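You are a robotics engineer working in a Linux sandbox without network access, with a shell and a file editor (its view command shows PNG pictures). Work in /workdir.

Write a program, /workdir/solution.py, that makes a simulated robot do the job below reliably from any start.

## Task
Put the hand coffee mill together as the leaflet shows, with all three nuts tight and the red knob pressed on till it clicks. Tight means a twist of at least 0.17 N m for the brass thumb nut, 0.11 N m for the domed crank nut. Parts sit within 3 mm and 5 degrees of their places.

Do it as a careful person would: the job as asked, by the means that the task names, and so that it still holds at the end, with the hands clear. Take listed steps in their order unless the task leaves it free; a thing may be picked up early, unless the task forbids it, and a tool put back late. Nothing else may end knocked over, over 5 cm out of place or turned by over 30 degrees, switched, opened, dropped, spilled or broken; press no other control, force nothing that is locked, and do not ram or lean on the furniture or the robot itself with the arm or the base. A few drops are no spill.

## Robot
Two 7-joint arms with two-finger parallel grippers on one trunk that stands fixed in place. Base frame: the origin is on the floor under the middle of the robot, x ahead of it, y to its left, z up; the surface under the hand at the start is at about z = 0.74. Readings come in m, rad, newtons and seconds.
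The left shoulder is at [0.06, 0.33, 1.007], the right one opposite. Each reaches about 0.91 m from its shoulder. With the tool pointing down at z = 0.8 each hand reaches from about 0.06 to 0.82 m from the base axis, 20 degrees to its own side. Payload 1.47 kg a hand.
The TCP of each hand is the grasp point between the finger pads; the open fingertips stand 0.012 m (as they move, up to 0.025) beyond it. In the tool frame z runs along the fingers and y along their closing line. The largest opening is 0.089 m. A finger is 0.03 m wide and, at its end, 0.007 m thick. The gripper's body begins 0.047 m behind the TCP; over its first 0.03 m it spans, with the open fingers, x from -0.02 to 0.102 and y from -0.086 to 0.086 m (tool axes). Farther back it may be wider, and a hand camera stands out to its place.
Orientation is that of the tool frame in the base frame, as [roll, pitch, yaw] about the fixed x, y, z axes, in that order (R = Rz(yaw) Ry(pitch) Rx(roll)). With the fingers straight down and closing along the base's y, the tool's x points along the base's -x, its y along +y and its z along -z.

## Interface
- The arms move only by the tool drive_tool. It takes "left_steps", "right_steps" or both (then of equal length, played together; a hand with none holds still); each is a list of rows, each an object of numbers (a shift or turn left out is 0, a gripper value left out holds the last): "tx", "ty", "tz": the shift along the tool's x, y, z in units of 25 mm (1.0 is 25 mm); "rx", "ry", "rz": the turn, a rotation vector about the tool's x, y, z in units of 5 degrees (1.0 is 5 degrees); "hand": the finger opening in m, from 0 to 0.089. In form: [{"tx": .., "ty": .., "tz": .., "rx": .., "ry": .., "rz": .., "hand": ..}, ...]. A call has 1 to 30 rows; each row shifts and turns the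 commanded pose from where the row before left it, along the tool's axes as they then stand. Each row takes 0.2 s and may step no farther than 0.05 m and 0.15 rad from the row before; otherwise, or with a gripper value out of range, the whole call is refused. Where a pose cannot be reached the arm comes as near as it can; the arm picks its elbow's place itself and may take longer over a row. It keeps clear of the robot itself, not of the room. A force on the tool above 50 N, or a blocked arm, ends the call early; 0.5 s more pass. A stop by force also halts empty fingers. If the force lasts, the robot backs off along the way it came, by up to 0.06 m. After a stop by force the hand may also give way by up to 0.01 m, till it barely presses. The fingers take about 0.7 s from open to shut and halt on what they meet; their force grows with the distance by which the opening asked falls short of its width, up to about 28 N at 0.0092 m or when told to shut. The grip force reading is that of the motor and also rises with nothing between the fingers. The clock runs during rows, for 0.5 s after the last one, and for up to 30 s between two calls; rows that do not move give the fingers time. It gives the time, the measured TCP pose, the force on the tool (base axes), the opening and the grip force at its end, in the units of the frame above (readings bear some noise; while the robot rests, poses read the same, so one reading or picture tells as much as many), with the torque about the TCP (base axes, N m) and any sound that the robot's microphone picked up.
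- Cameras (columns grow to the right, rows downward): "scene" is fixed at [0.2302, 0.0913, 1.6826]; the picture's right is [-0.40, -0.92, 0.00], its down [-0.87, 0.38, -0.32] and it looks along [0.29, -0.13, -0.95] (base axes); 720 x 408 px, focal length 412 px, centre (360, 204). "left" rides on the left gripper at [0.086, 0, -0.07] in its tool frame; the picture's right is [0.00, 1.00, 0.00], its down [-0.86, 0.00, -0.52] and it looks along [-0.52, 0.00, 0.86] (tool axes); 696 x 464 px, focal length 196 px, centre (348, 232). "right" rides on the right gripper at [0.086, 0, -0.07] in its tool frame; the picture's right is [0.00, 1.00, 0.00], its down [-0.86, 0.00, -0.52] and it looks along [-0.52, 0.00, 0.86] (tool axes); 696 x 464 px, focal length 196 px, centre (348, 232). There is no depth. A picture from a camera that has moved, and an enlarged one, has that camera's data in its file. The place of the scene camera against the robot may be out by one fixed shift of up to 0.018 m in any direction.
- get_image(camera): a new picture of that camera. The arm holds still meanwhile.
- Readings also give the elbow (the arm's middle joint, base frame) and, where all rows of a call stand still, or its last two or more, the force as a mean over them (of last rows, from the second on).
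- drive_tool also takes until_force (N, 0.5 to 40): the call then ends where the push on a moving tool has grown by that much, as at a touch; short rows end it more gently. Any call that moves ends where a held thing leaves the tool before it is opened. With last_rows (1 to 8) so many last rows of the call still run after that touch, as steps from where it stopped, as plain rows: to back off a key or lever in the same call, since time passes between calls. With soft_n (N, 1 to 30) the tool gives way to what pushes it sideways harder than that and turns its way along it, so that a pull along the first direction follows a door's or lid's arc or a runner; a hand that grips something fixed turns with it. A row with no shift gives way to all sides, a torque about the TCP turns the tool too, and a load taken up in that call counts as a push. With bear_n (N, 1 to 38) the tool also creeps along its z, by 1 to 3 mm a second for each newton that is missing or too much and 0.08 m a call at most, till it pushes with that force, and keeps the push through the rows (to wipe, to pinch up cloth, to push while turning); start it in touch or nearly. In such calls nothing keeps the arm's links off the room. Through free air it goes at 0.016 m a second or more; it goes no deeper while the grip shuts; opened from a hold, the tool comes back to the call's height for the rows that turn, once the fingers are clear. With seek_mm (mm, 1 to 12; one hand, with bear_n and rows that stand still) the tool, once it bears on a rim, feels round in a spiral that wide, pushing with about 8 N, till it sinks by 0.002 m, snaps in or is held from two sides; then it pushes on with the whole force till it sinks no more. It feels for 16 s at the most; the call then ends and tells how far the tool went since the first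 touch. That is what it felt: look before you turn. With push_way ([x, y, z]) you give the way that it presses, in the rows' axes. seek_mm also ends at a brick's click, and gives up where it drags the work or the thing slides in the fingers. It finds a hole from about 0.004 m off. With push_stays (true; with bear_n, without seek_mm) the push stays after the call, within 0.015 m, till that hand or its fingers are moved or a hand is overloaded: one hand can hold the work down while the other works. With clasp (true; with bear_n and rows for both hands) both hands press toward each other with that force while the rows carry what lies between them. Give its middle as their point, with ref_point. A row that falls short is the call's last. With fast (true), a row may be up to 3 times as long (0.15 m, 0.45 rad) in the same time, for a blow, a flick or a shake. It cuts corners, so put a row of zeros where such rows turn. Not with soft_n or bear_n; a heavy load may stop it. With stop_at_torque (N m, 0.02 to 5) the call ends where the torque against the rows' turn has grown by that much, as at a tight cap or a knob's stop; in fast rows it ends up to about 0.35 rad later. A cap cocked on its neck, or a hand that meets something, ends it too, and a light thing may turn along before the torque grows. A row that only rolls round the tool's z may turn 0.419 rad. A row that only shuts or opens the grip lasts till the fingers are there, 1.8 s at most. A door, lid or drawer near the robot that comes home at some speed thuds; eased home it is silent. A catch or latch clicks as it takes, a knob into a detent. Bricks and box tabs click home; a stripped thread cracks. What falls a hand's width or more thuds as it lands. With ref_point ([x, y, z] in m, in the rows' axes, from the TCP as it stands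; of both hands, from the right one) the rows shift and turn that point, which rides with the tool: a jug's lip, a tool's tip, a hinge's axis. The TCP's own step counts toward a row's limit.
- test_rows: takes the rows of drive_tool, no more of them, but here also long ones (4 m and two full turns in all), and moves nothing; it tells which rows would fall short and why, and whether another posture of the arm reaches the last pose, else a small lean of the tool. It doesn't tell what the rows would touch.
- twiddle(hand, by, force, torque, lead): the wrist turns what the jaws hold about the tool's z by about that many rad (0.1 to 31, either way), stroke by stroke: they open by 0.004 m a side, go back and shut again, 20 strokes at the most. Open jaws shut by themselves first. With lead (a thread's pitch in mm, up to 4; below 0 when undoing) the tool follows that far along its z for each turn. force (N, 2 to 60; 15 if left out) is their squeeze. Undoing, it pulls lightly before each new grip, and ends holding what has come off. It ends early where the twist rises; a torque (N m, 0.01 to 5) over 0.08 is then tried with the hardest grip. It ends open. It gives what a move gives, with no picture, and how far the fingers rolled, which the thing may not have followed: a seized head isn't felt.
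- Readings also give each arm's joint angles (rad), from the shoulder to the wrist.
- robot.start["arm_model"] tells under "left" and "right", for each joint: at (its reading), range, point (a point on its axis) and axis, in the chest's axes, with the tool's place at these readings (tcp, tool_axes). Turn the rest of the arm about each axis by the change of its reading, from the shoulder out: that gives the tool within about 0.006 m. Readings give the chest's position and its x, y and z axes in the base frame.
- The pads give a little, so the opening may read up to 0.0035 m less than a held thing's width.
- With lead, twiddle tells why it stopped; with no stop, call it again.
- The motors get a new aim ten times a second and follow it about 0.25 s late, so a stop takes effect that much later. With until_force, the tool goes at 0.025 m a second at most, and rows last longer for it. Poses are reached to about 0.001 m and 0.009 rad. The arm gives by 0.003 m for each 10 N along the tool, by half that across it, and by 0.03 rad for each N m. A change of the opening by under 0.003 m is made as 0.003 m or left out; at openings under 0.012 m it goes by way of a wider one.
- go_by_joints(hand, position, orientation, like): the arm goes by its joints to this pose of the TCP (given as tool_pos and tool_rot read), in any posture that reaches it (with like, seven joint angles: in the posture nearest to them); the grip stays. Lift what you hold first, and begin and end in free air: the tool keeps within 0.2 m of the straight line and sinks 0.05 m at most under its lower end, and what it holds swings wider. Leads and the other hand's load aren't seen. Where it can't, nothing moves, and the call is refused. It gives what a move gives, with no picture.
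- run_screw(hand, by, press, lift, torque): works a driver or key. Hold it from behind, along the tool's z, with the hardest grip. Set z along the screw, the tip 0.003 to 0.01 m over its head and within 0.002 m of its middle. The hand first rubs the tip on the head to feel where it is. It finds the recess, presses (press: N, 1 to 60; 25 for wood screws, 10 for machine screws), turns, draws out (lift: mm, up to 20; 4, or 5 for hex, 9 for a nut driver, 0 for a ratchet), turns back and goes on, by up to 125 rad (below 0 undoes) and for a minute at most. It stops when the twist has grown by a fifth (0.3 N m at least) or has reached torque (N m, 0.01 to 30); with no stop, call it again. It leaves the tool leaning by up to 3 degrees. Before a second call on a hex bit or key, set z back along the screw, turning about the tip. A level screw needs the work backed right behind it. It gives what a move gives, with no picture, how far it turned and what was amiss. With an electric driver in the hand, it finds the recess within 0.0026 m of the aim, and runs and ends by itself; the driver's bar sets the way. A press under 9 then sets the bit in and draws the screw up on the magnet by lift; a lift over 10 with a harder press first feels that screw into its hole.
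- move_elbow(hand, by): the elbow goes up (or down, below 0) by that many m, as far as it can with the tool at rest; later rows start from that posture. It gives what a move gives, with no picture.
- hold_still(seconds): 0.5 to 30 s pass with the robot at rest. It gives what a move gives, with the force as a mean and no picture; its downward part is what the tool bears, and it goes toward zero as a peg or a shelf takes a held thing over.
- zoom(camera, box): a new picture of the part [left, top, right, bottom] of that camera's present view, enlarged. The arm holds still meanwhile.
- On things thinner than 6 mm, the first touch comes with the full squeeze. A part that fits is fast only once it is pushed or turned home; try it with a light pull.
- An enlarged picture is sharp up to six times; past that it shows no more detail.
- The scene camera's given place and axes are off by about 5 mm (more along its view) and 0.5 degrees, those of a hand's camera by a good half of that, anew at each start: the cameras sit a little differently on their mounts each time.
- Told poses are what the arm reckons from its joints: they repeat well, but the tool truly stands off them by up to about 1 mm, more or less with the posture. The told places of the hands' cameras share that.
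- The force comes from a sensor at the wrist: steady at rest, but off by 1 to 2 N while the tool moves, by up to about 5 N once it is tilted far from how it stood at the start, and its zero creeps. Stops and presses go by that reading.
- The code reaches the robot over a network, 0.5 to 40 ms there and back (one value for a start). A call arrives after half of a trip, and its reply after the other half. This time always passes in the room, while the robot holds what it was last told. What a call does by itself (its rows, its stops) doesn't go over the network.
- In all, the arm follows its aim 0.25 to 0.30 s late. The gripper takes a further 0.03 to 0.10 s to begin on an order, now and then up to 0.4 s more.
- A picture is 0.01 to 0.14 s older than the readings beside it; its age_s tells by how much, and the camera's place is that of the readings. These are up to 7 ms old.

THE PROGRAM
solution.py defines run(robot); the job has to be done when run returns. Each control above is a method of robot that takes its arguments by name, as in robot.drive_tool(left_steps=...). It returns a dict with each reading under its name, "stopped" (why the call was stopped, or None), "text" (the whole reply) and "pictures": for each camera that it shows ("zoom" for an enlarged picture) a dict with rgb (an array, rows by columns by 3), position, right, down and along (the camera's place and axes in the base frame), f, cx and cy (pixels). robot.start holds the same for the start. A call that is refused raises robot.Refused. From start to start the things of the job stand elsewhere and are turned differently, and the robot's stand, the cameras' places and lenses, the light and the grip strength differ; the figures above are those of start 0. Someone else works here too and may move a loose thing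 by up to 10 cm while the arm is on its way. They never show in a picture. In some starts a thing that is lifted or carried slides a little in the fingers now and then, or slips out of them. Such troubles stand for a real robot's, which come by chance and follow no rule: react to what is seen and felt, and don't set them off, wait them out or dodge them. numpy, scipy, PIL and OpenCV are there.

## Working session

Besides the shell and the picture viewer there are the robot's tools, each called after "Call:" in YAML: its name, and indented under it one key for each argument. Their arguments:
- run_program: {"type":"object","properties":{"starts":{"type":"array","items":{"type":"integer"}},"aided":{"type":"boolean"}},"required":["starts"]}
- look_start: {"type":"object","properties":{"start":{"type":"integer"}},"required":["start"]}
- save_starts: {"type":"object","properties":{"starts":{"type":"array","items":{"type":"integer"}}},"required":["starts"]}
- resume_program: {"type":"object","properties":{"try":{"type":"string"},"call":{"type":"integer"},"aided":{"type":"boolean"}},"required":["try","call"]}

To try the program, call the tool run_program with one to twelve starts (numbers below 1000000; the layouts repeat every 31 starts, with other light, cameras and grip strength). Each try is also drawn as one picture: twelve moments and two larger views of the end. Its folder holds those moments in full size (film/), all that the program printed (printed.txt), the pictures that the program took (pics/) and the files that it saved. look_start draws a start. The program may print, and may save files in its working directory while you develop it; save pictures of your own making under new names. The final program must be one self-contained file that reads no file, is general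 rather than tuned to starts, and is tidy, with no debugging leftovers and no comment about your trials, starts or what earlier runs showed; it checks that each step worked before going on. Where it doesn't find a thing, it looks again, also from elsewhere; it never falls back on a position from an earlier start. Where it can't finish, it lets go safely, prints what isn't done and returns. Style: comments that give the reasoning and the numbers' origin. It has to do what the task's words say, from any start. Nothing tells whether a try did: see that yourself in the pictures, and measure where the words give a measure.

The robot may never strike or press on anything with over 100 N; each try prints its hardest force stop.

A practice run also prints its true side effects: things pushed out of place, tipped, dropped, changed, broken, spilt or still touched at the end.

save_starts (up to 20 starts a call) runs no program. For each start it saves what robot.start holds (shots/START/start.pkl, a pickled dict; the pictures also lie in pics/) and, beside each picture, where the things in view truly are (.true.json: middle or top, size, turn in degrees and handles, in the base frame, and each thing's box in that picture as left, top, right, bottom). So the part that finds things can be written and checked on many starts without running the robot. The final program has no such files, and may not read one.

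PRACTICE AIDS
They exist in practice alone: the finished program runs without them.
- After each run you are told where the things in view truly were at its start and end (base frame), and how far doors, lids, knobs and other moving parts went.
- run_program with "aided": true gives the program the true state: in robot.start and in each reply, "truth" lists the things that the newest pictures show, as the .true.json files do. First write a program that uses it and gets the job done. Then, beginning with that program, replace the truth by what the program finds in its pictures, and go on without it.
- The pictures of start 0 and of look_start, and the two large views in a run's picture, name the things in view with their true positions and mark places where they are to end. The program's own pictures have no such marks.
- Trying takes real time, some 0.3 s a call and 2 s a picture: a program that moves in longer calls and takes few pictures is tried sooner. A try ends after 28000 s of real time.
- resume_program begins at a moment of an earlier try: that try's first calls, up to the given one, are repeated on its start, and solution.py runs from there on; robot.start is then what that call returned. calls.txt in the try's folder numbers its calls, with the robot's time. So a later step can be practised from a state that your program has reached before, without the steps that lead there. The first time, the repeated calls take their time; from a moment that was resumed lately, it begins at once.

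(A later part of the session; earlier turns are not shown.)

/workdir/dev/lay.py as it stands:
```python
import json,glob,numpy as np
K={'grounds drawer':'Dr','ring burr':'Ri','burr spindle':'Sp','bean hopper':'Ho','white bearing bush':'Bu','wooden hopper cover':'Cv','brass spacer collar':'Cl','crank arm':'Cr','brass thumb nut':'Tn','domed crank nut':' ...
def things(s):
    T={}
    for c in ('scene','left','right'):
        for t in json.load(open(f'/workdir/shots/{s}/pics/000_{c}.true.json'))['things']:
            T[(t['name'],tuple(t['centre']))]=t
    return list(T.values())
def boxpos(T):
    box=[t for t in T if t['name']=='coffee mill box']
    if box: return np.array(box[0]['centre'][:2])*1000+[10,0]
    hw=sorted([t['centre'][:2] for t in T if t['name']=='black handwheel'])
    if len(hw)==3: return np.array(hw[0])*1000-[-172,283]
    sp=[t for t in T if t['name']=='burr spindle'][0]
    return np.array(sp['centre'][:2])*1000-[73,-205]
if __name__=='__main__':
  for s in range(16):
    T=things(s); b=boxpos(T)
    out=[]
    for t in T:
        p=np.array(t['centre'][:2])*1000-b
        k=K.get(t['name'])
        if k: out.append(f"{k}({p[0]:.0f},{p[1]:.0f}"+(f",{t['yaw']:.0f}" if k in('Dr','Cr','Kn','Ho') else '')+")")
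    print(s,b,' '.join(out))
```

```bash
cd /workdir; cat dev/p8_job.py; cat dev/dbg.py dev/truth.py dev/lg.sh
```

```text
# ---------------------------------------------------------------- the job

CRANK_YAW = deg(-90)               # the leaflet shows the crank toward the right
SPINDLE_TIP, HEXAGON_TOP, CRANK_SEAT = 184.0, 170.0, 159.5


class Job(Bench):
    """The steps of the leaflet. Each may be called again after a trouble, and then goes on where it was."""

    def part(self, kind, number=0):
        return [part for part in self.parts if part.kind is kind][number]

    def enter_drawer(self):
        """Leads the drawer into its slot by its front."""
        part, out = self.part(drawer), -self.mill.R[:, 0]
        for other in self.loose():
            if other is not part and DRAWER_WAY.at(self.mill).distance(other.pose.outward(other.kind.skin)).min() < 0:
                self.set_aside(other)
        # The fingers stay 24 mm clear of the box; 72 mm further out the tray's end is clear of it too.
        seat = Pose([-HALF_BOX - 24, 0, PLATE + 1.5])
        arm = self.fetch(part, [self.mill @ seat], 72 * out + 5 * UP)
        self.travel(arm, self.mill @ seat @ arm.held.inverse() + 72 * out + 90 * UP)
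        view = arm.look(self.mill.outward([-60, 0, 90]), 95)
        self.gauge(arm, view)
        self.locate(view)
        before = self.mill @ seat @ arm.held.inverse() + 72 * out
        arm.move(before + 70 * UP)
        arm.move(before + 8 * UP, step=5, until_force=4)
        arm.move(before - 12 * UP, step=1.5, until_force=2)       # the plate tells the height
        rise = arm.tool.p[2] - before.p[2] + 1.2
        log("plate", rise)  # DEV
        if not arm.stopped or abs(rise) > 8:
            raise Trouble("the drawer did not come down on the plate")
        arm.move(before + rise * UP)
        self.insert(arm, self.mill @ seat + rise * UP, out, slack=20)
        arm.move(arm.aim - 4 * UP, step=1, until_force=2)
        self.release(arm, 45 * out)
        part.fitted = True

    def push_drawer(self):
        """Pushes the drawer's front, 8 mm thick, against the box, with the fingers astride its knob."""
        part, out, R = self.part(drawer), -self.mill.R[:, 0], attitude(self.mill.yaw, deg(30))
        corner = R @ [15.5, 0, tip_reach(34) + 1]                 # the fingers' foremost edge
        home = Pose(self.mill.outward([-HALF_BOX - 8, 0, PLATE + 22]) - corner, R)
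        arm, start, q = self.best([home + 55 * out], 34, HOVER * UP, part)
        if np.linalg.norm(arm.aim.p - start.p) > 50 or np.abs(arm.aim.R - R).max() > 0.5:
            self.travel(arm, start + HOVER * UP, q)
        arm.grip(34)
        arm.move(start, step=5, until_force=4)
        for force in (2.5, 4.5):
            arm.move(home - 6 * out, step=2, until_force=force)
            front = arm.tool.p + corner
            if (arm.tool.p - home.p) @ out < 1:
                break
        arm.move(arm.aim + 20 * out)
        arm.move(arm.aim + 90 * UP)
        part.pose = self.mill @ Pose([-HALF_BOX, 0, PLATE])
        self.locate(arm.look(self.mill.outward([-20, 0, 70]), 85))
        log("drawer", self.mill.inward(front))  # DEV
        if self.mill.inward(front)[0] < -HALF_BOX - 8 - 1.5:
            raise Trouble("the drawer is not home")

    def put(self, part, seat, depth):
        """Lowers a part onto its seat (in the mill's frame); it meets the mill `depth` above that."""
        if part.fitted:
            return
        kind, rise = part.kind, depth + 9
        arm = self.fetch(part, kind.alike(self.mill @ seat), rise * UP)
        goal, q = self.choose(arm, kind.alike(self.mill @ seat), rise * UP)
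        seat, tool = self.mill.inverse() @ goal, goal @ arm.held.inverse()
        # From a little way back, one picture shows both part and seat, so the camera's errors cancel.
        back = unit(tool.R[:, 0] * [1, 1, 0]) * (kind.width / 2 + 25)
        self.travel(arm, tool + (rise + 8) * UP - back, q)
        view = arm.look((arm.tool @ arm.held).p + back / 2, 55)
        self.gauge(arm, view)
        view.screens = [solid.at(arm.tool @ arm.held) for solid in kind.hull]
        self.locate(view)
        goal = self.mill @ seat
        arm.move(goal @ arm.held.inverse() + rise * UP)
        arm.move(goal @ arm.held.inverse() + (depth + 3) * UP, step=4, until_force=5)
        self.insert(arm, goal, UP)
        self.release(arm, (rise + 10) * UP)
        part.pose = goal
        view = arm.look(part.middle, kind.radius + 20)
        pose, support = fit([view], kind.shape, goal, [2, 2, 2, 0, 0, 0.02])
        log("after", kind.name, pose.p - goal.p, "sup %.2f" % support); show("after", view, (kind.shape, pose))  # DEV
        part.fitted = True

    def screw(self, part, low, torque, rub):
        """Turns a nut down until its underside is at `low` (mill's frame) and it bears the torque.

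        Beside the hopper the wrist can turn only part of a circle. So between gripped strokes, which
        feel for the torque, the open fingers spin the nut: each in turn rubs along its side,
        with the hand shifted by `rub`.
        """
        kind, seat = part.kind, self.mill.outward(low) + 2 * UP
        arm, hold, bearings, q = self.stroke(part, seat)
        at = lambda bearing: Pose(seat, yawed(bearing)) @ hold

        def centre(search):
            view = arm.look(part.middle, 25)
            pose, support = fit([view], kind.shape, part.pose, [2, 2, 2, 0, 0, 0], search=search)
            log("nut", self.mill.inward(pose.p), "sup %.2f" % support); show("nut", view, (kind.shape, pose))  # DEV
            if support > SURE:
                part.pose, seat[:2] = pose, pose.p[:2]

        self.travel(arm, at(bearings[0]) + 25 * UP, q)
        arm.grip(kind.opening)
        centre(4)
        arm.move(at(bearings[0]), step=4, until_force=5)
        ahead, aside = heading(bearings[0]), heading(bearings[0] + np.pi / 2)
        cycle = [(3, 1), (-5, 1), (-13, 1), (-13, 0), (-13, -1), (-5, -1), (3, -1), (11, -1), (11, 0), (11, 1)]
        stops = 0
        for _ in range(30):
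            arm.drive([at(bearing) for bearing in bearings], hand=0, stop_at_torque=torque)
            stops = stops + 1 if arm.stopped else 0
            reached = np.argmin([np.linalg.norm(at(bearing).R - arm.aim.R) for bearing in bearings])
            arm.grip(30)
            arm.drive([at(bearing) for bearing in bearings[reached::-1]])
            if stops == 3:                 # the first stop may come from a knock
                break
            centre(0)
            if not stops:
                arm.drive([at(bearings[0]) + 11 * ahead + rub * k * aside for k in (0, 1)])
                arm.drive([at(bearings[0]) + a * ahead + rub * k * aside for a, k in cycle * 3])
                arm.drive([at(bearings[0]) + a * ahead for a in (11, 0)])
        arm.grip(kind.opening)
        arm.move(arm.aim + 40 * UP, step=10)
        centre(0)
        if stops < 3:
            raise Trouble(f"the {kind.name} does not get tight")

    def fit_thumb_nut(self, number):
        # The nut rests on the stud's thread 6 mm above the hopper's ear.
        part, low = self.part(thumb_nut, number), STUDS[number] + (LID + EAR - 1) * UP
        self.put(part, Pose(low + 6 * UP), 7)
        self.screw(part, low, 0.24, 4.5)          # 0.17 N m and a margin for the sensor

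    def hexagon_yaw(self):
        """How the spindle's hexagon is turned against the mill, as seen from straight above."""
        tip = self.mill.outward(SPINDLE_TIP * UP)
        arm = self.vantage(tip + 125 * UP)
        if arm is None:
            raise Trouble("no camera gets above the spindle")
        view = arm.look(tip, 15)
        top, _ = fit([view], SPINDLE, self.part(spindle).pose, [2, 2, 0, 0, 0, 0], search=3)
        yaws, scores = deg(np.arange(0, 60, 1.5)), []
        for yaw in yaws:
            corners = [[*top.p[:2], BENCH + HEXAGON_TOP] + 5.8 * heading(yaw + k * np.pi / 3) for k in range(7)]
            sides = Lines(*zip(corners, corners[1:]))
            scores.append(np.sqrt(view.nearest_edges(*view.normals(sides.points, sides.tangents), 1)[1]).mean())
        yaw = np.angle(np.exp(6j * yaws) @ np.square(scores - np.min(scores))) / 6
        log("hexagon", np.degrees(yaw), np.array(scores)[::2]); show("hex", view, ([Lines(*[(5.8 * heading(k * np.pi / 3), 5.8 * heading((k + 1) * np.pi / 3)) for k in range(6)])], Pose([*top.p[:2], BENCH + HEXAGON_TOP], yawed(yaw))))  # DEV
        return yaw - self.mill.yaw

    def fit_crank(self):
        # It goes on a little short of its place; turning the domed nut takes it on to there.
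        yaw = CRANK_YAW + deg(8) + (self.hexagon_yaw() - CRANK_YAW - deg(8)) % deg(60)
        self.put(self.part(crank), Pose([0, 0, CRANK_SEAT], yawed(yaw)), 25)

    def block_crank(self):
        """Sets the shut fingers of one hand where the crank's end is to stop, so that the spindle cannot turn."""
        place = self.mill @ Pose([0, 0, CRANK_SEAT], yawed(CRANK_YAW))
        point, way = place.outward([CRANK_LENGTH, -9.55, 3.5]), -70 * place.R[:, 1]
        poses = [Pose(point - 26 * R[:, 2], R) for R in
                 (attitude(self.mill.yaw + deg(bearing), deg(lean)) for lean in (80, 70) for bearing in (10, 0, 20))]
        arm, pose, q = self.best(poses, 0, way, self.part(crank), arms=self.arms[1:], extra=0.5 * np.arange(6))
        self.travel(arm, pose + way, q)
        arm.grip(0)
        arm.move(pose, step=4, until_force=4)
        self.helper, self.busy = arm, None

    def free_crank(self):
        if self.busy:
            self.park(self.busy)
        arm, self.busy, self.helper = self.helper, self.helper, None
        arm.move(arm.aim - 70 * arm.aim.R[:, 2] * [1, 1, 0], step=10)

    def fit_domed_nut(self):
        part, low = self.part(domed_nut), (CRANK_SEAT + 10.5) * UP
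        self.put(part, Pose(low + 9 * UP), 6)
        self.block_crank()
        self.screw(part, low, 0.18, 7)            # 0.11 N m and a margin; the spindle has play
        self.free_crank()
        self.part(crank).pose = self.mill @ Pose([0, 0, CRANK_SEAT], yawed(CRANK_YAW))

    def find_pin(self, view):
        """The place on the crank's end where the knob sits."""
        part, end = self.part(crank), np.array([CRANK_LENGTH, 0, 10])
        pose, support = fit([view], CRANK[1:], part.pose, [3, 3, 0, 0, 0, 0.03], search=10, pivot=end)
        log("pin", self.mill.inward(pose.outward(end)), "sup %.2f" % support); show("pin", view, (CRANK, pose))  # DEV
        if support < SURE:
            raise Trouble("the crank's pin is not to be seen")
        part.pose = pose
        return pose.outward(end)

    def fit_knob(self):
        part = self.part(knob)
        if not part.fitted:
            goals = knob.alike(self.part(crank).pose @ Pose([CRANK_LENGTH, 0, 10]))
            arm = self.fetch(part, goals, 35 * UP)
            goal, q = self.choose(arm, goals, 35 * UP)
            self.travel(arm, goal @ arm.held.inverse() + 35 * UP, q)
            view = arm.look(goal.p + 35 * UP, 45)
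            self.gauge(arm, view)
            view.screens = [solid.at(arm.tool @ arm.held) for solid in knob.hull]
            goal = Pose(self.find_pin(view), goal.R)
            arm.move(goal @ arm.held.inverse() + 30 * UP)
            arm.move(goal @ arm.held.inverse() + 20 * UP, step=4, until_force=4)
            self.insert(arm, goal, UP, slack=5)
            self.release(arm, 50 * UP)
            part.pose, part.fitted = goal, True
        # The knob slides in the grip before it clicks, so the shut fingers press on its top.
        arm = self.busy
        view = arm.look(part.middle, 30)
        part.pose, support = fit([view], KNOB, Pose(part.pose.p), [3, 3, 1, 0.03, 0.03, 0], search=4)
        log("knob", self.mill.inward(part.pose.p), "sup %.2f" % support); show("knob", view, (KNOB, part.pose))  # DEV
        poses = [Pose(part.pose.outward(38 * UP) + 26 * UP, attitude(bearing, 0)) for bearing in deg(np.arange(-90, 91, 15))]
        arm, tool, q = self.best(poses, 0, 30 * UP, part)
        self.travel(arm, tool + 30 * UP, q)
        arm.grip(0)
        arm.move(tool + 8 * UP, step=5, until_force=4)
        arm.move(tool - 8 * UP, step=2, until_force=3)
        for force in (8, 12, 15, 18, 21, 24, 27, 30):
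            arm.drive([arm.aim] * 8, bear_n=force)
            clicked = "heard: snap" in arm.text
            if clicked:
                break
        arm.move(arm.aim + 40 * UP, step=4)
        if not clicked:
            raise Trouble("the knob did not click")

    def set_crank(self):
        """Turns the crank by its knob to where the leaflet shows it."""
        part = self.part(knob)
        for _ in range(3):
            arm = self.vantage(self.mill.outward([0, -45, 380]))
            if arm is None:
                return
            view = arm.look(self.mill.outward([0, -20, 150]), 85)
            self.locate(view)
            part.pose, support = fit([view], KNOB, Pose(part.pose.p), [5, 5, 0, 0, 0, 0], search=12)
            x, y, _ = self.mill.inward(part.pose.p)
            turn = wrap(CRANK_YAW - np.arctan2(y, x))
            log("crank off", np.degrees(turn), np.hypot(x, y), "sup %.2f" % support); show("end", view, (KNOB, part.pose))  # DEV
            if support < SURE or abs(turn) < deg(1.5):
                return
            holds = [pose @ knob.hold(0, deg(30)) + 10 * UP for pose in knob.alike(part.pose)]
            arm, tool, q = self.best(holds, knob.opening, 40 * UP, part)
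            self.travel(arm, tool + 40 * UP, q)
            arm.grip(knob.opening)
            arm.move(tool, step=4, until_force=4)
            arm.grip(0)
            arm.move(tool.turned(turn * UP, self.mill.p), step=2, until_force=4)
            arm.grip(knob.opening)
            arm.move(arm.aim + 40 * UP, step=10)
            part.pose = part.pose.turned(turn * UP, self.mill.p)

    def recover(self):
        """Brings the hands clear after a trouble, finds the mill again and puts down what is held."""
        arm = self.busy
        if arm:
            if not arm.load and arm.width > 4:
                arm.grip(arm.width + 6)
            if arm.tool.p[2] < BENCH + 270:
                arm.move(arm.aim + HOVER * UP, step=5, until_force=10)
        if self.helper:
            self.free_crank()
        if self.parts:
            self.find_mill(arm if arm and arm.load else self.busy or self.arms[1])
        if arm and arm.load:
            self.set_down(arm, self.spots(arm.load, ALL_ROUND))

    def steps(self):
        put = lambda kind, z, depth, yaw=0: lambda: self.put(self.part(kind), Pose([0, 0, z], yawed(yaw)), depth)
        return [("find the mill and its parts", self.survey),
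                ("lead the drawer into its slot", self.enter_drawer),
                ("push the drawer home", self.push_drawer),
                ("put the ring burr in", put(ring, LID - POCKET_DEPTH, 13)),
                ("stand the spindle in", put(spindle, SPINDLE_FOOT, 41)),
                ("put the hopper on", put(hopper, LID, 99, deg(-45))),
                ("tighten the first thumb nut", lambda: self.fit_thumb_nut(0)),
                ("tighten the second thumb nut", lambda: self.fit_thumb_nut(1)),
                ("put the bush on", put(bush, 126, 58)),
                ("put the cover on", put(cover, 135, 49)),
                ("put the collar on", put(collar, 149, 35)),
                ("put the crank on", self.fit_crank),
                ("tighten the domed nut", self.fit_domed_nut),
                ("press the knob on", self.fit_knob),
                ("turn the crank to its place", self.set_crank)]


def run(robot):
    job = Job(robot)
    job, first = begin(robot)  # DEV
    steps = job.steps()
    steps = steps[first:]  # DEV
    troubles = 0
    while steps and troubles < 5:
        name, step = steps[0]
        try:
            if troubles:
                job.recover()
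            save(job, len(job.steps()) - len(steps))  # DEV
            step()
            steps, troubles = steps[1:], 0
        except (Trouble, robot.Refused) as trouble:
            print(f"{name}: {trouble}")
            log("TROUBLE", name, trouble)  # DEV
            troubles += 1
    try:
        if steps:
            job.recover()
        if job.busy:
            job.park(job.busy)
    except (Trouble, robot.Refused) as trouble:
        print(f"clearing the hands: {trouble}")
    print("not done: " + "; ".join(name for name, _ in steps) if steps else "the mill is put together")


# ---------------------------------------------------------------- development only
import pickle, time, os
np.set_printoptions(suppress=True, precision=2, linewidth=170)
_LOG = None
_N = [0]
def log(*a):
    global _LOG
    if _LOG is None: _LOG = open('log.txt', 'w')
    print(*a, file=_LOG, flush=True)
def overlay(view, items, gain=1.4):
    im = cv2.convertScaleAbs(view.rgb[..., ::-1], alpha=gain)
    for k, (shape, pose) in enumerate(items):
        for u in view.project(edges_in(view, shape, pose)[0]):
            cv2.circle(im, (int(u[0] * 16), int(u[1] * 16)), 14, ((0, 255, 0), (255, 0, 255), (255, 255, 0))[k % 3], -1, cv2.LINE_AA, 4)
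    return im
def show(tag, view, *items):
    _N[0] += 1
    os.makedirs('ov', exist_ok=True)
    cv2.imwrite(f'ov/{_N[0]:03d}_{tag}.jpg', overlay(view, items), [1, 90])
    d = {k: v for k, v in view.__dict__.items() if k not in ('log', 'tool', 'eye', 'screens')}; d['screens_'] = [(x.half, x.pose.p, x.pose.R, x.rounded) for x in view.screens]
    pickle.dump((d, (view.tool.p, view.tool.R), (view.eye.p, view.eye.R), [(p.p, p.R) for s, p in items]), open(f'ov/{_N[0]:03d}_{tag}.pkl', 'wb'))
def load_view(f):
    d, tool, eye, poses = pickle.load(open(f, 'rb'))
    v = View.__new__(View); v.__dict__.update(d); v.tool = Pose(*tool); v.eye = Pose(*eye); v.screens = [Solid(-h, h, r, Pose(p, R)) for h, p, R, r in d.get('screens_', [])]
    v.log = cv2.GaussianBlur(np.log(v.rgb.astype(np.float32) + 12), (0, 0), 0.9)
    return v, [Pose(*p) for p in poses]
class Spy:
    """counts calls and logs the replies"""
    def __init__(s, robot, n=0): s.r = robot; s.start = s.start0 = robot.start; s.Refused = robot.Refused; s.n = n; s.t0 = time.time(); s.clock = 0; s.seen = []
    def __getattr__(s, name):
        f = getattr(s.r, name)
        def call(**kw):
            r = f(**kw); s.n += 1; s.last = r
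            side = kw.get('hand') or ('left' if 'left_steps' in kw else 'right')
            if 'clock' in r and name not in ('zoom', 'get_image', 'test_rows'):
                s.clock = r['clock']
                extra = [l for l in r['text'].split('\n') if not l.startswith(('left_', 'right_', 'clock', 'chest', 'left joints', 'right joints'))]
                opts = {k: (v if isinstance(v, bool) else np.round(v, 2).tolist()) for k, v in kw.items() if not k.endswith('steps') and k not in ('position', 'orientation', 'like', 'hand')}
                rows = kw.get(side + '_steps', [])
                log(f"   #{s.n} t{r['clock']} {side[0]} {name[:5]} {len(rows)} {opts or ''} p{np.array(r[side + '_tool_pos']) * 1000} F{r[side + '_contact_force']} M{r[side + '_moment']} w{r[side + '_width'] * 1000:.1f}", *[e[:int(os.environ.get('W', 400))].replace('the force on the tool changed by as much as was asked; the commanded pose now lies on the row\'s line, as far along as the tool got', 'TOUCH') for e in extra])
            for t in r.get('truth') or []:
                if t['name'] in NAMES or t['name'] == 'coffee mill box':
                    c = np.array(t['centre']) * 1000; old = [o for o in s.seen if o[0] == t['name']]
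                    o = min(old, key=lambda o: np.linalg.norm(o[1] - c), default=None)
                    if o is None or np.linalg.norm(o[1] - c) > 1.8 or (t['name'] in ('crank arm', 'coffee mill box') and abs(o[2] - t['yaw']) > 1.5):
                        if o is not None and (np.linalg.norm(o[1] - c) < 20 or t['name'] != 'brass thumb nut'): s.seen = [x for x in s.seen if x is not o]
                        s.seen.append((t['name'], c, t['yaw'])); log('   T', t['name'], c, t['yaw'], np.array(t.get('size', [0])) * 1000)
            return r
        return call


NAMES = {'grounds drawer': drawer, 'ring burr': ring, 'burr spindle': spindle, 'bean hopper': hopper, 'white bearing bush': bush, 'wooden hopper cover': cover,
         'brass spacer collar': collar, 'crank arm': crank, 'brass thumb nut': thumb_nut, 'domed crank nut': domed_nut, 'red crank knob': knob}
KINDS = {k.name: k for k in NAMES.values()}
def true_part(t):
    k = NAMES[t['name']]; c = np.array(t['centre']) * 1000; yaw = deg(t['yaw'])
    if k is drawer: yaw += np.pi / 2; return Part(k, Pose([*(c - 30.5 * heading(yaw))[:2], BENCH], yawed(yaw)))
    if k is crank: return Part(k, Pose([*(c - 38.55 * heading(yaw))[:2], BENCH], yawed(yaw)))
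    if k is hopper: yaw += np.pi / 4
    if k is knob: return Part(k, Pose(c + 19 * heading(yaw), yawed(yaw) @ spin([0, -np.pi / 2, 0])))
    return Part(k, Pose([c[0], c[1], BENCH + 12 * (k is spindle)], yawed(yaw)))
def from_truth(job, things):
    job.parts = [true_part(t) for t in things if t['name'] in NAMES]
    b = [t for t in things if t['name'] == 'coffee mill box'][0]
    job.mill = Pose([b['centre'][0] * 1000 + 10, b['centre'][1] * 1000, BENCH])
KINDS[rest.name] = rest
def save(job, step):
    P = lambda p: p and (p.p, p.R)
    ix = lambda a: a and job.arms.index(a)
    d = dict(n=job.robot.n, step=step, start={k: v for k, v in job.robot.start0.items() if k != 'pictures'}, mill=P(job.mill), room=P(job.room),
             parts=[(p.kind.name, P(p.pose), p.fitted, p.lost) for p in job.parts], busy=ix(job.busy), helper=ix(job.helper),
             arms=[(P(a.camera), a.load and job.parts.index(a.load), P(a.held), P(a.aim), a.wood) for a in job.arms])
    pickle.dump(d, open(f'state_{job.robot.n}.pkl', 'wb')); log('==', job.steps()[step][0], 'call', job.robot.n, 'clock', job.robot.clock, 'real %.0f cpu %.0f' % (time.time() - job.robot.t0, time.process_time()))
    if LAST is not None and step > LAST: raise SystemExit
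def restore(cls, robot, f, now=None):
    d = pickle.load(open(f, 'rb')); P = lambda p: p and Pose(*p)
    spy = Spy(robot, d['n']); now = robot.start; spy.start = spy.start0 = d['start']
    job = cls(spy); job.mill = P(d['mill']); job.room = P(d['room'])
    for name, pose, fitted, lost in d['parts']:
        job.parts.append(Part(KINDS[name], P(pose), lost)); job.parts[-1].fitted = fitted
    job.helper = None if d.get('helper') is None else job.arms[d['helper']]
    job.busy = None if d['busy'] is None else job.arms[d['busy']]
    for a, (cam, load, held, aim, wood) in zip(job.arms, d['arms']):
        a.camera = P(cam); a.load = None if load is None else job.parts[load]; a.held = P(held); a.read(now); a.aim = P(aim); a.wood = wood
    return job, d['step']
RESUME = LAST = None
def begin(robot):
    if RESUME:
        import glob
        # several states may be given: the one whose arms stand as the robot's do is taken
        here = np.r_[robot.start['left_tool_pos'], robot.start['right_tool_pos']] * 1000
        fs = [f for r in RESUME.split() for f in glob.glob('/workdir/runs/' + r)]
        f = min(fs, key=lambda f: np.abs(np.concatenate([a[3][0] for a in pickle.load(open(f, 'rb'))['arms']]) - here).sum())
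        return restore(Job, robot, f)
    return Job(Spy(robot)), 0
#!/bin/bash
# lg.sh run_start 'from-regex' lines [v] : log excerpt; v keeps the calls
f=/workdir/runs/$1/log.txt
awk -v p="$2" '$0 ~ p {f=1} f' $f | if [ -z "$4" ]; then grep -v "^   #"; else cat; fi | head -n $3 | sed -E 's/ +/ /g; s/\[ /[/g; s/ \]/]/g; s/np.float64//g' | cut -c1-${W:-150}
```

```bash
cd /workdir; for s in 31 32 36 38 40; do echo "--- $s"; grep -E "^==|TROUBLE" runs/039_start$s/log.txt | cut -c1-150; done
```

```text
--- 31
== find the mill and its parts call 0 clock 0 real 0 cpu 1
== lead the drawer into its slot call 39 clock 70.0 real 139 cpu 39
== push the drawer home call 62 clock 113.3 real 203 cpu 41
== put the ring burr in call 68 clock 124.8 real 222 cpu 42
== stand the spindle in call 87 clock 159.8 real 279 cpu 51
== put the hopper on call 106 clock 187.6 real 318 cpu 54
TROUBLE put the hopper on the hopper does not go in
== put the hopper on call 162 clock 269.4 real 485 cpu 60
TROUBLE put the hopper on the fingers did not close on the hopper
== put the hopper on call 176 clock 295.7 real 521 cpu 64
== tighten the first thumb nut call 199 clock 339.3 real 587 cpu 70
== tighten the second thumb nut call 272 clock 482.3 real 898 cpu 81
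== put the bush on call 358 clock 626.7 real 1199 cpu 90
TROUBLE put the bush on the bush is not where it was
== put the bush on call 370 clock 646.1 real 1228 cpu 95
== put the cover on call 393 clock 679.8 real 1289 cpu 102
== put the collar on call 411 clock 707.2 real 1337 cpu 106
== put the crank on call 430 clock 737.0 real 1392 cpu 110
== tighten the domed nut call 450 clock 767.2 real 1452 cpu 115
== press the knob on call 562 clock 991.1 real 2205 cpu 127
TROUBLE press the knob on the knob is not where it was
== press the knob on call 575 clock 1015.4 real 2251 cpu 140
TROUBLE press the knob on the knob is not where it was
== press the knob on call 591 clock 1042.8 real 2299 cpu 150
TROUBLE press the knob on the knob is not where it was
== press the knob on call 612 clock 1086.7 real 2379 cpu 172
TROUBLE press the knob on the knob is not where it was
== press the knob on call 628 clock 1113.3 real 2423 cpu 181
TROUBLE press the knob on the knob is not where it was
--- 32
== find the mill and its parts call 0 clock 0 real 0 cpu 1
== lead the drawer into its slot call 39 clock 68.5 real 144 cpu 39
== push the drawer home call 77 clock 140.3 real 255 cpu 45
== put the ring burr in call 83 clock 151.8 real 270 cpu 46
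== stand the spindle in call 101 clock 182.2 real 313 cpu 52
== put the hopper on call 120 clock 206.9 real 351 cpu 54
== tighten the first thumb nut call 140 clock 245.1 real 420 cpu 60
== tighten the second thumb nut call 216 clock 389.9 real 719 cpu 70
TROUBLE tighten the second thumb nut the thumb nut slipped out of the fingers
== tighten the second thumb nut call 231 clock 410.8 real 755 cpu 74
TROUBLE tighten the second thumb nut the thumb nut is not to be seen
== tighten the second thumb nut call 275 clock 454.1 real 828 cpu 81
TROUBLE tighten the second thumb nut the thumb nut is not to be seen
== tighten the second thumb nut call 321 clock 499.3 real 900 cpu 88
TROUBLE tighten the second thumb nut the thumb nut is not to be seen
== tighten the second thumb nut call 367 clock 545.6 real 975 cpu 95
TROUBLE tighten the second thumb nut the thumb nut is not to be seen
--- 36
== find the mill and its parts call 0 clock 0 real 0 cpu 1
== lead the drawer into its slot call 39 clock 72.1 real 129 cpu 35
== push the drawer home call 76 clock 141.8 real 236 cpu 39
== put the ring burr in call 82 clock 153.2 real 250 cpu 40
TROUBLE put the ring burr in the right arm has no free way to [634. -81. 883.]
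== put the ring burr in call 119 clock 220.8 real 350 cpu 54
== stand the spindle in call 138 clock 253.0 real 402 cpu 58
== put the hopper on call 157 clock 283.8 real 451 cpu 62
TROUBLE put the hopper on the fingers did not close on the hopper
== put the hopper on call 171 clock 307.7 real 484 cpu 67
TROUBLE put the hopper on the fingers did not close on the hopper
== put the hopper on call 188 clock 332.5 real 518 cpu 71
TROUBLE put the hopper on the fingers did not close on the hopper
== put the hopper on call 205 clock 357.3 real 553 cpu 76
TROUBLE put the hopper on the fingers did not close on the hopper
== put the hopper on call 222 clock 383.9 real 590 cpu 82
TROUBLE put the hopper on the fingers did not close on the hopper
--- 38
== find the mill and its parts call 0 clock 0 real 0 cpu 1
== lead the drawer into its slot call 39 clock 70.3 real 142 cpu 37
TROUBLE lead the drawer into its slot the crank slipped out of the fingers
== lead the drawer into its slot call 53 clock 99.7 real 181 cpu 42
== push the drawer home call 76 clock 141.8 real 253 cpu 44
== put the ring burr in call 82 clock 154.0 real 269 cpu 45
== stand the spindle in call 100 clock 181.9 real 316 cpu 51
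== put the hopper on call 119 clock 205.5 real 354 cpu 53
TROUBLE put the hopper on the fingers did not close on the hopper
== put the hopper on call 133 clock 229.2 real 394 cpu 61
TROUBLE put the hopper on the fingers did not close on the hopper
== put the hopper on call 150 clock 259.8 real 445 cpu 69
TROUBLE put the hopper on the fingers did not close on the hopper
== put the hopper on call 167 clock 285.1 real 483 cpu 74
TROUBLE put the hopper on the fingers did not close on the hopper
== put the hopper on call 184 clock 311.6 real 521 cpu 79
TROUBLE put the hopper on the fingers did not close on the hopper
--- 40
== find the mill and its parts call 0 clock 0 real 0 cpu 1
== lead the drawer into its slot call 39 clock 71.5 real 132 cpu 40
TROUBLE lead the drawer into its slot the knob is not where it was
== lead the drawer into its slot call 50 clock 90.5 real 154 cpu 42
== push the drawer home call 89 clock 152.5 real 255 cpu 48
== put the ring burr in call 95 clock 163.3 real 270 cpu 48
== stand the spindle in call 120 clock 197.7 real 324 cpu 54
== put the hopper on call 142 clock 227.2 real 369 cpu 57
== tighten the first thumb nut call 164 clock 268.1 real 447 cpu 64
== tighten the second thumb nut call 237 clock 412.9 real 745 cpu 76
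== put the bush on call 314 clock 533.7 real 1013 cpu 83
== put the cover on call 335 clock 570.4 real 1085 cpu 88
== put the collar on call 353 clock 596.6 real 1128 cpu 92
== put the crank on call 372 clock 625.8 real 1171 cpu 97
TROUBLE put the crank on the crank does not go in
== put the crank on call 429 clock 708.2 real 1358 cpu 105
== tighten the domed nut call 451 clock 743.6 real 1428 cpu 111
== press the knob on call 542 clock 929.1 real 2029 cpu 122
TROUBLE press the knob on the right arm was stopped on its way: stopped (right hand): the force on the tool passed its limit at 50 N (the readings are
== press the knob on call 577 clock 1004.4 real 2182 cpu 163
TROUBLE press the knob on the knob did not click
== press the knob on call 613 clock 1063.9 real 2337 cpu 174
TROUBLE press the knob on the knob did not click
== press the knob on call 631 clock 1100.7 real 2457 cpu 180
TROUBLE press the knob on the knob did not click
== press the knob on call 659 clock 1169.7 real 2632 cpu 214
TROUBLE press the knob on the knob did not click
```

```bash
cd /workdir; W=210 dev/lg.sh 039_start31 '== put the hopper' 60 v
```

```text
== put the hopper on call 106 clock 187.6 real 318 cpu 54
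plan hopper 4.9 ('right', 30, 71)
 #107 t190.1 r go_by 0 p[644.8 -45.6 994.9] F[0.0, -0.8, 0.2] M[0.09, 0.0, 0.04] w22.4
 #108 t192.9 r go_by 0 p[631.1 -187.6 854.3] F[0.6, -0.3, 0.3] M[0.02, 0.08, 0.04] w22.4
 #109 t194.1 r drive 1 p[631. -187.4 854.3] F[0.3, -0.2, 0.3] M[0.0, 0.04, 0.01] w67.8
look hopper [632.97 -177.64 740.] [-0.23 2.43 -0.] 0.3 sup 0.69 colour 0.62
 #111 t195.1 r drive 1 p[630.3 -184.8 843.5] F[0.7, -0.5, 0.1] M[0.06, 0.08, 0.05] w67.8
 #112 t197.7 r drive 10 {'until_force': 6} p[630.6 -185.3 794.5] F[0.7, -0.6, 0.1] M[0.07, 0.08, 0.05] w67.8
look hopper [633.11 -177.47 740.] [0.14 0.17 -0.] 0.4 sup 0.72 colour 0.56
 #114 t199.6 r drive 1 p[630.5 -185.2 794.3] F[0.3, -0.8, 0.7] M[0.09, 0.12, 0.08] w59.5
 #115 t201.2 r drive 5 p[630.6 -185.3 854.] F[0.5, -0.7, -1.5] M[0.06, 0.06, 0.04] w59.5
 T bean hopper [633. -179. 825.] -48.0 [118. 118. 50.]
gauge hopper [0.03 -0.07 -0.08] [-1.39 -5.37 3.15] sup 0.73
 #117 t204.2 r go_by 0 p[615.6 -65.9 995.] F[0.4, -0.8, -2.0] M[0.11, 0.04, 0.06] w58.9
 T bean hopper [621. -63. 961.] -94.0 [118. 118. 50.]
gauge hopper [0.15 0.03 -3.46] [-0.89 2.79 -3.4] sup 0.59
mill [669.31 -34.46 740.] [-0.45 0.25 0.] -0.0 sup 0.54
 #119 t206.0 r drive 2 p[662.1 -38.2 990.9] F[0.0, -1.0, -1.3] M[0.07, 0.05, 0.06] w58.9
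 T bean hopper [668. -35. 957.] -94.0 [118. 118. 50.]
 #120 t207.0 r drive 2 {'until_force': 5} p[662.5 -38.3 984.8] F[0.3, -0.5, -1.6] M[0.05, 0.04, 0.04] w58.9
 T bean hopper [668. -35. 951.] -94.0 [118. 118. 50.]
 #121 t213.6 r drive 30 {'until_force': 3} p[661.9 -38.2 924.9] F[0.2, -0.7, -1.3] M[0.06, 0.04, 0.05] w58.9
 T bean hopper [667. -35. 891.] -94.0 [118. 118. 50.]
 #122 t217.1 r drive 23 {'until_force': 3} p[661.7 -38.5 901.9] F[0.7, -1.1, -0.2] M[0.21, 0.09, 0.07] w58.9 stopped in row 15 (right hand): TOUCH
 T bean hopper [667. -35. 868.] -94.0 [118. 118. 50.]
insert hopper 0 [0. 0. 0.] short 19.1 [0.3 -0.3 1.8]
 #123 t217.9 r drive 1 p[661.5 -38.8 902.8] F[0.1, -0.8, -1.8] M[0.1, -0.01, 0.05] w58.9
 #124 t219.4 r drive 13 {'until_force': 5} p[662.3 -38.2 902.1] F[0.2, -1.3, 0.2] M[0.19, 0.12, 0.14] w58.9 stopped in row 5 (right hand): TOUCH
insert hopper 1 [0. 0. 0.] short 19.3 [-0.2 -0.5 2.2]
 #125 t220.2 r drive 1 p[662.2 -38.5 902.9] F[0.4, -0.7, -1.8] M[0.09, 0.05, 0.06] w58.9
 #126 t221.6 r drive 13 {'until_force': 5} p[662.9 -37.8 902.] F[0.5, -0.3, 0.0] M[0.06, -0.01, 0.02] w58.9 stopped in row 4 (right hand): TOUCH
insert hopper 2 [0. 0.8 0.] short 19.2 [0.1 0.5 2.]
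 #127 t222.5 r drive 1 p[661.4 -38.1 903.2] F[0.7, -0.5, -1.4] M[0.04, 0.11, 0.06] w58.9
 #128 t224.1 r drive 13 {'until_force': 5} p[662.4 -37.6 901.9] F[0.4, -0.6, -0.1] M[0.03, -0.06, 0.08] w58.9 stopped in row 5 (right hand): TOUCH
insert hopper 3 [-0.69 0.4 0.] short 19.1 [0. 0.2 1.9]
 #129 t224.9 r drive 1 p[661.9 -38.8 903.2] F[0.8, -0.5, -2.0] M[0.07, 0.09, 0.06] w58.9
 #130 t226.3 r drive 13 {'until_force': 5} p[662.1 -38.3 901.9] F[0.5, -0.3, -0.1] M[-0.01, 0.03, 0.05] w58.9 stopped in row 5 (right hand): TOUCH
insert hopper 4 [-0.69 -0.4 0.] short 19.1 [0.1 0.5 1.9]
 #131 t227.3 r drive 1 p[661.6 -39.4 903.] F[0.7, -0.6, -1.5] M[0.06, 0.11, 0.06] w58.9
 #132 t228.8 r drive 13 {'until_force': 5} p[663.1 -39.1 902.1] F[0.7, -0.2, 0.2] M[0.05, 0.05, 0.02] w58.9 stopped in row 5 (right hand): TOUCH
 T bean hopper [669. -36. 868.] -94.0 [118. 118. 50.]
insert hopper 5 [-0. -0.8 0.] short 19.3 [0.3 0.6 2.2]
 #133 t229.7 r drive 1 p[663.5 -38.4 903.8] F[0.3, 0.2, -1.0] M[-0.05, 0.07, -0.01] w58.9
 T bean hopper [669. -35. 870.] -94.0 [118. 118. 50.]
 #134 t231.2 r drive 13 {'until_force': 5} p[664. -38.3 902.] F[0.3, -0.3, 0.3] M[-0.02, -0.01, 0.06] w58.9 stopped in row 5 (right hand): TOUCH
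 T bean hopper [669. -35. 868.] -94.0 [118. 118. 50.]
insert hopper 6 [0.69 -0.4 0.] short 19.2 [-0.1 0.5 2.3]
 #135 t232.0 r drive 1 p[663.1 -37.6 903.3] F[0.7, -0.6, -1.0] M[0.05, 0.12, 0.06] w58.9
 #136 t233.4 r drive 13 {'until_force': 5} p[663.8 -37.2 902.] F[0.8, -0.3, 0.3] M[0.0, 0.0, 0.08] w58.9 stopped in row 4 (right hand): TOUCH
insert hopper 7 [0.69 0.4 0.] short 19.2 [0.4 0.5 2.3]
 #137 t234.4 r drive 1 p[662.7 -36.1 902.9] F[0.3, -1.1, -1.3] M[0.13, 0.06, 0.09] w58.9
 T bean hopper [668. -33. 869.] -94.0 [118. 118. 50.]
 #138 t235.9 r drive 13 {'until_force': 5} p[663. -36.1 902.] F[0.1, -0.1, 0.2] M[-0.05, -0.04, 0.04] w58.9 stopped in row 5 (right hand): TOUCH
insert hopper 8 [0. 1.7 0.] short 19.2 [-0.3 0.7 2.2]
 #139 t236.9 r drive 1 p[661.3 -37.4 903.] F[0.1, -0.3, -1.9] M[0.04, 0.0, 0.02] w58.9
 #140 t238.3 r drive 13 {'until_force': 5} p[661.2 -36.8 901.9] F[0.4, -0.8, 0.1] M[0.02, -0.03, 0.06] w58.9 stopped in row 4 (right hand): TOUCH
insert hopper 9 [-1.2 1.2 0.] short 19.1 [0. 0. 2.1]
 #141 t239.3 r drive 1 p[660.9 -38. 903.] F[0.3, -0.9, -1.3] M[0.1, 0.05, 0.06] w58.9
 T bean hopper [666. -35. 869.] -94.0 [118. 118. 50.]
 #142 t240.7 r drive 13 {'until_force': 5} p[661.3 -37.8 901.8] F[1.0, -0.5, 0.1] M[0.03, -0.11, 0.05] w58.9 stopped in row 5 (right hand): TOUCH
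```

```bash
cd /workdir; ls runs/039_start31/ov | sed -n 1,200p | tr '\n' ' '; echo; grep -n "T bean hopper" runs/039_start31/log.txt | head -5; cat dev/mont.py; cat dev/off.py
```

```text
001_wide.jpg 001_wide.pkl 002_mill.jpg 002_mill.pkl 003_par.jpg 003_par.pkl 004_par.jpg 004_par.pkl 005_par.jpg 005_par.pkl 006_par.jpg 006_par.pkl 007_survey.jpg 007_survey.pkl 008_survey.jpg 008_survey.pkl 009_par.jpg 009_par.pkl 010_par.jpg 010_par.pkl 011_par.jpg 011_par.pkl 012_par.jpg 012_par.pkl 013_survey.jpg 013_survey.pkl 014_survey.jpg 014_survey.pkl 015_look.jpg 015_look.pkl 016_look.jpg 016_look.pkl 017_held.jpg 017_held.pkl 018_held.jpg 018_held.pkl 019_mill.jpg 019_mill.pkl 020_mill.jpg 020_mill.pkl 021_look.jpg 021_look.pkl 022_look.jpg 022_look.pkl 023_held.jpg 023_held.pkl 024_held.jpg 024_held.pkl 025_mill.jpg 025_mill.pkl 026_after.jpg 026_after.pkl 027_look.jpg 027_look.pkl 028_look.jpg 028_look.pkl 029_held.jpg 029_held.pkl 030_held.jpg 030_held.pkl 031_mill.jpg 031_mill.pkl 032_after.jpg 032_after.pkl 033_look.jpg 033_look.pkl 034_look.jpg 034_look.pkl 035_held.jpg 035_held.pkl 036_held.jpg 036_held.pkl 037_mill.jpg 037_mill.pkl 038_wide.jpg 038_wide.pkl 039_mill.jpg 039_mill.pkl 040_look.jpg 040_look.pkl 041_look.jpg 041_look.pkl 042_wide.jpg 042_wide.pkl 043_mill.jpg 043_mill.pkl 044_search.jpg 044_search.pkl 045_cand.jpg 045_cand.pkl 046_look.jpg 046_look.pkl 047_look.jpg 047_look.pkl 048_held.jpg 048_held.pkl 049_held.jpg 049_held.pkl 050_mill.jpg 050_mill.pkl 051_after.jpg 051_after.pkl 052_look.jpg 052_look.pkl 053_look.jpg 053_look.pkl 054_held.jpg 054_held.pkl 055_held.jpg 055_held.pkl 056_mill.jpg 056_mill.pkl 057_after.jpg 057_after.pkl 058_nut.jpg 058_nut.pkl 059_nut.jpg 059_nut.pkl 060_nut.jpg 060_nut.pkl 061_nut.jpg 061_nut.pkl 062_nut.jpg 062_nut.pkl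 063_nut.jpg 063_nut.pkl 064_nut.jpg 064_nut.pkl 065_nut.jpg 065_nut.pkl 066_nut.jpg 066_nut.pkl 067_look.jpg 067_look.pkl 068_look.jpg 068_look.pkl 069_held.jpg 069_held.pkl 070_held.jpg 070_held.pkl 071_mill.jpg 071_mill.pkl 072_after.jpg 072_after.pkl 073_nut.jpg 073_nut.pkl 074_nut.jpg 074_nut.pkl 075_nut.jpg 075_nut.pkl 076_nut.jpg 076_nut.pkl 077_nut.jpg 077_nut.pkl 078_nut.jpg 078_nut.pkl 079_nut.jpg 079_nut.pkl 080_nut.jpg 080_nut.pkl 081_nut.jpg 081_nut.pkl 082_nut.jpg 082_nut.pkl 083_look.jpg 083_look.pkl 084_look.jpg 084_look.pkl 085_wide.jpg 085_wide.pkl 086_mill.jpg 086_mill.pkl 087_search.jpg 087_search.pkl 088_cand.jpg 088_cand.pkl 089_look.jpg 089_look.pkl 090_look.jpg 090_look.pkl 091_held.jpg 091_held.pkl 092_held.jpg 092_held.pkl 093_mill.jpg 093_mill.pkl 094_after.jpg 094_after.pkl 095_look.jpg 095_look.pkl 096_look.jpg 096_look.pkl 097_held.jpg 097_held.pkl 098_held.jpg 098_held.pkl 099_mill.jpg 099_mill.pkl 100_after.jpg 100_after.pkl 
6:   T bean hopper [ 632. -179.  765.] -48.0 [118. 118.  50.]
178:   T bean hopper [ 633. -179.  825.] -48.0 [118. 118.  50.]
181:   T bean hopper [621. -63. 961.] -94.0 [118. 118.  50.]
185:   T bean hopper [668. -35. 957.] -94.0 [118. 118.  50.]
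187:   T bean hopper [668. -35. 951.] -94.0 [118. 118.  50.]
import sys
from PIL import Image, ImageDraw
# mont.py out cols width files...
out,cols,w=sys.argv[1],int(sys.argv[2]),int(sys.argv[3]); fs=sys.argv[4:]
ims=[Image.open(f).convert('RGB') for f in fs]
ims=[i.resize((w,int(i.size[1]*w/i.size[0])),Image.LANCZOS) for i in ims]
h=max(i.size[1] for i in ims)
m=Image.new('RGB',(cols*w,h*((len(ims)+cols-1)//cols)))
d=ImageDraw.Draw(m)
for k,i in enumerate(ims):
    m.paste(i,((k%cols)*w,(k//cols)*h)); d.text(((k%cols)*w+3,(k//cols)*h+3),fs[k].split('/')[-1][:-4],fill=(255,255,0))
m.save(out)
import sys,glob,json
sys.path.insert(0,'/workdir/dev')
exec(''.join(open(f).read() for f in sorted(glob.glob('/workdir/dev/p[1-9]_*.py'))+['/workdir/dev/dbg.py','/workdir/dev/truth.py']))
import lay
log=print
class Fake:
    def __init__(s,n): s.start=pickle.load(open(f'/workdir/shots/{n}/start.pkl','rb'))
def rim(view, pose, r, z, at=(0,0), reach=1.2, quiet=False, arc=None):
    """circle fit in the plane z of the part frame"""
    c=np.array([at[0],at[1],z],float); a=np.linspace(0,2*np.pi,120,endpoint=False)
    for rc in np.geomspace(reach,0.25,8):
        d=np.c_[np.cos(a),np.sin(a),0*a]; P=pose.outward(c+r*d); T=np.c_[-np.sin(a),np.cos(a),0*a]@pose.R.T
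        ok=view.shows(P); sc=view.f/view.eye.inward(P)[:,2].mean()
        uv,n=view.normals(P,T); off,st=view.nearest_edges(uv,n,max(rc*sc,1.5))
        J=np.array([((view.project(P+1e-3*m)-uv)*n).sum(1)*1e3/sc for m in (pose.R[:,0],pose.R[:,1],d@pose.R.T)]).T
        x=robust_step(J,off/sc,ok*(st>0.015)*1.0,rc/2.5,np.zeros(3),[5,5,5]); c[:2]+=x[:2]; r+=x[2]
    e=pose.inward(view.eye.p)-c
    if not quiet: print(f'  z{z} r {r:.2f} centre {c[:2]} eye {e} inl {np.mean(ok*(st>0.015)*(abs(off/sc)<.12)):.2f}')
    return c,r,e
def V(run,n): return load_view(glob.glob(f'/workdir/runs/{run}_*/ov/{n:03d}_*.pkl')[0] if isinstance(run,str) else glob.glob(f'/workdir/runs/{run:03d}_*/ov/{n:03d}_*.pkl')[0])
def crop(view,c,half,size=400,items=(),gain=1.4):
    u=view.project(np.array(c,float)); sc=view.f/view.eye.inward(np.array(c,float))[2]; k=size/(2*half*sc)
    M=np.array([[k,0,size/2-k*u[0]],[0,k,size/2-k*u[1]]]); im=cv2.warpAffine(cv2.convertScaleAbs(view.rgb[...,::-1],alpha=gain),M,(size,size),flags=cv2.INTER_CUBIC)
    for j,(sh,p) in enumerate(items):
        for w in view.project(edges_in(view,sh,p)[0]):
            w=M@[*w,1]; cv2.circle(im,(int(w[0]*16),int(w[1]*16)),16,((0,255,0),(255,0,255))[j%2],-1,cv2.LINE_AA,4)
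    return im
def sheet(ims,cols,f='/tmp/m1.png'):
    ims=ims+[ims[0]*0]*(-len(ims)%cols); cv2.imwrite(f,np.vstack([np.hstack(ims[i:i+cols]) for i in range(0,len(ims),cols)]))
def tri(views, pose, r, z, at=(0,0), reach=1.0):
    A=[];b=[];R=[]
    for v in views:
        c,rr,e=rim(v,pose,r,z,at,reach,True); d=unit(e); M=np.eye(3)-np.outer(d,d); A.append(M); b.append(M@c); R.append((rr,e[2]))
    x=np.linalg.lstsq(np.vstack(A),np.concatenate(b),rcond=None)[0]
    print('  tri',x,'r',np.array([rr*(1-(x[2]-z)/h) for rr,h in R]),'res',np.array([np.linalg.norm(M@x-y) for M,y in zip(A,b)])); return x
def V2(run,n):
    """start-0 view of the old runs with the parallax-corrected camera"""
    v,P=V(run,n); T=pickle.load(open('/workdir/dev/camtruth.pkl','rb'))
    side='left' if v.tool.inward(v.eye.p)[0]<85 else 'right'
    old=v.eye; v.eye=v.tool@Pose(*T[0,side])
    return v,[Pose(p.p+(lambda q:(lambda d:v.eye.p+d*(q[2]-v.eye.p[2])/d[2]-q)(v.eye.R@old.inward(q)))(p.p+20*UP),p.R) for p in P]
```

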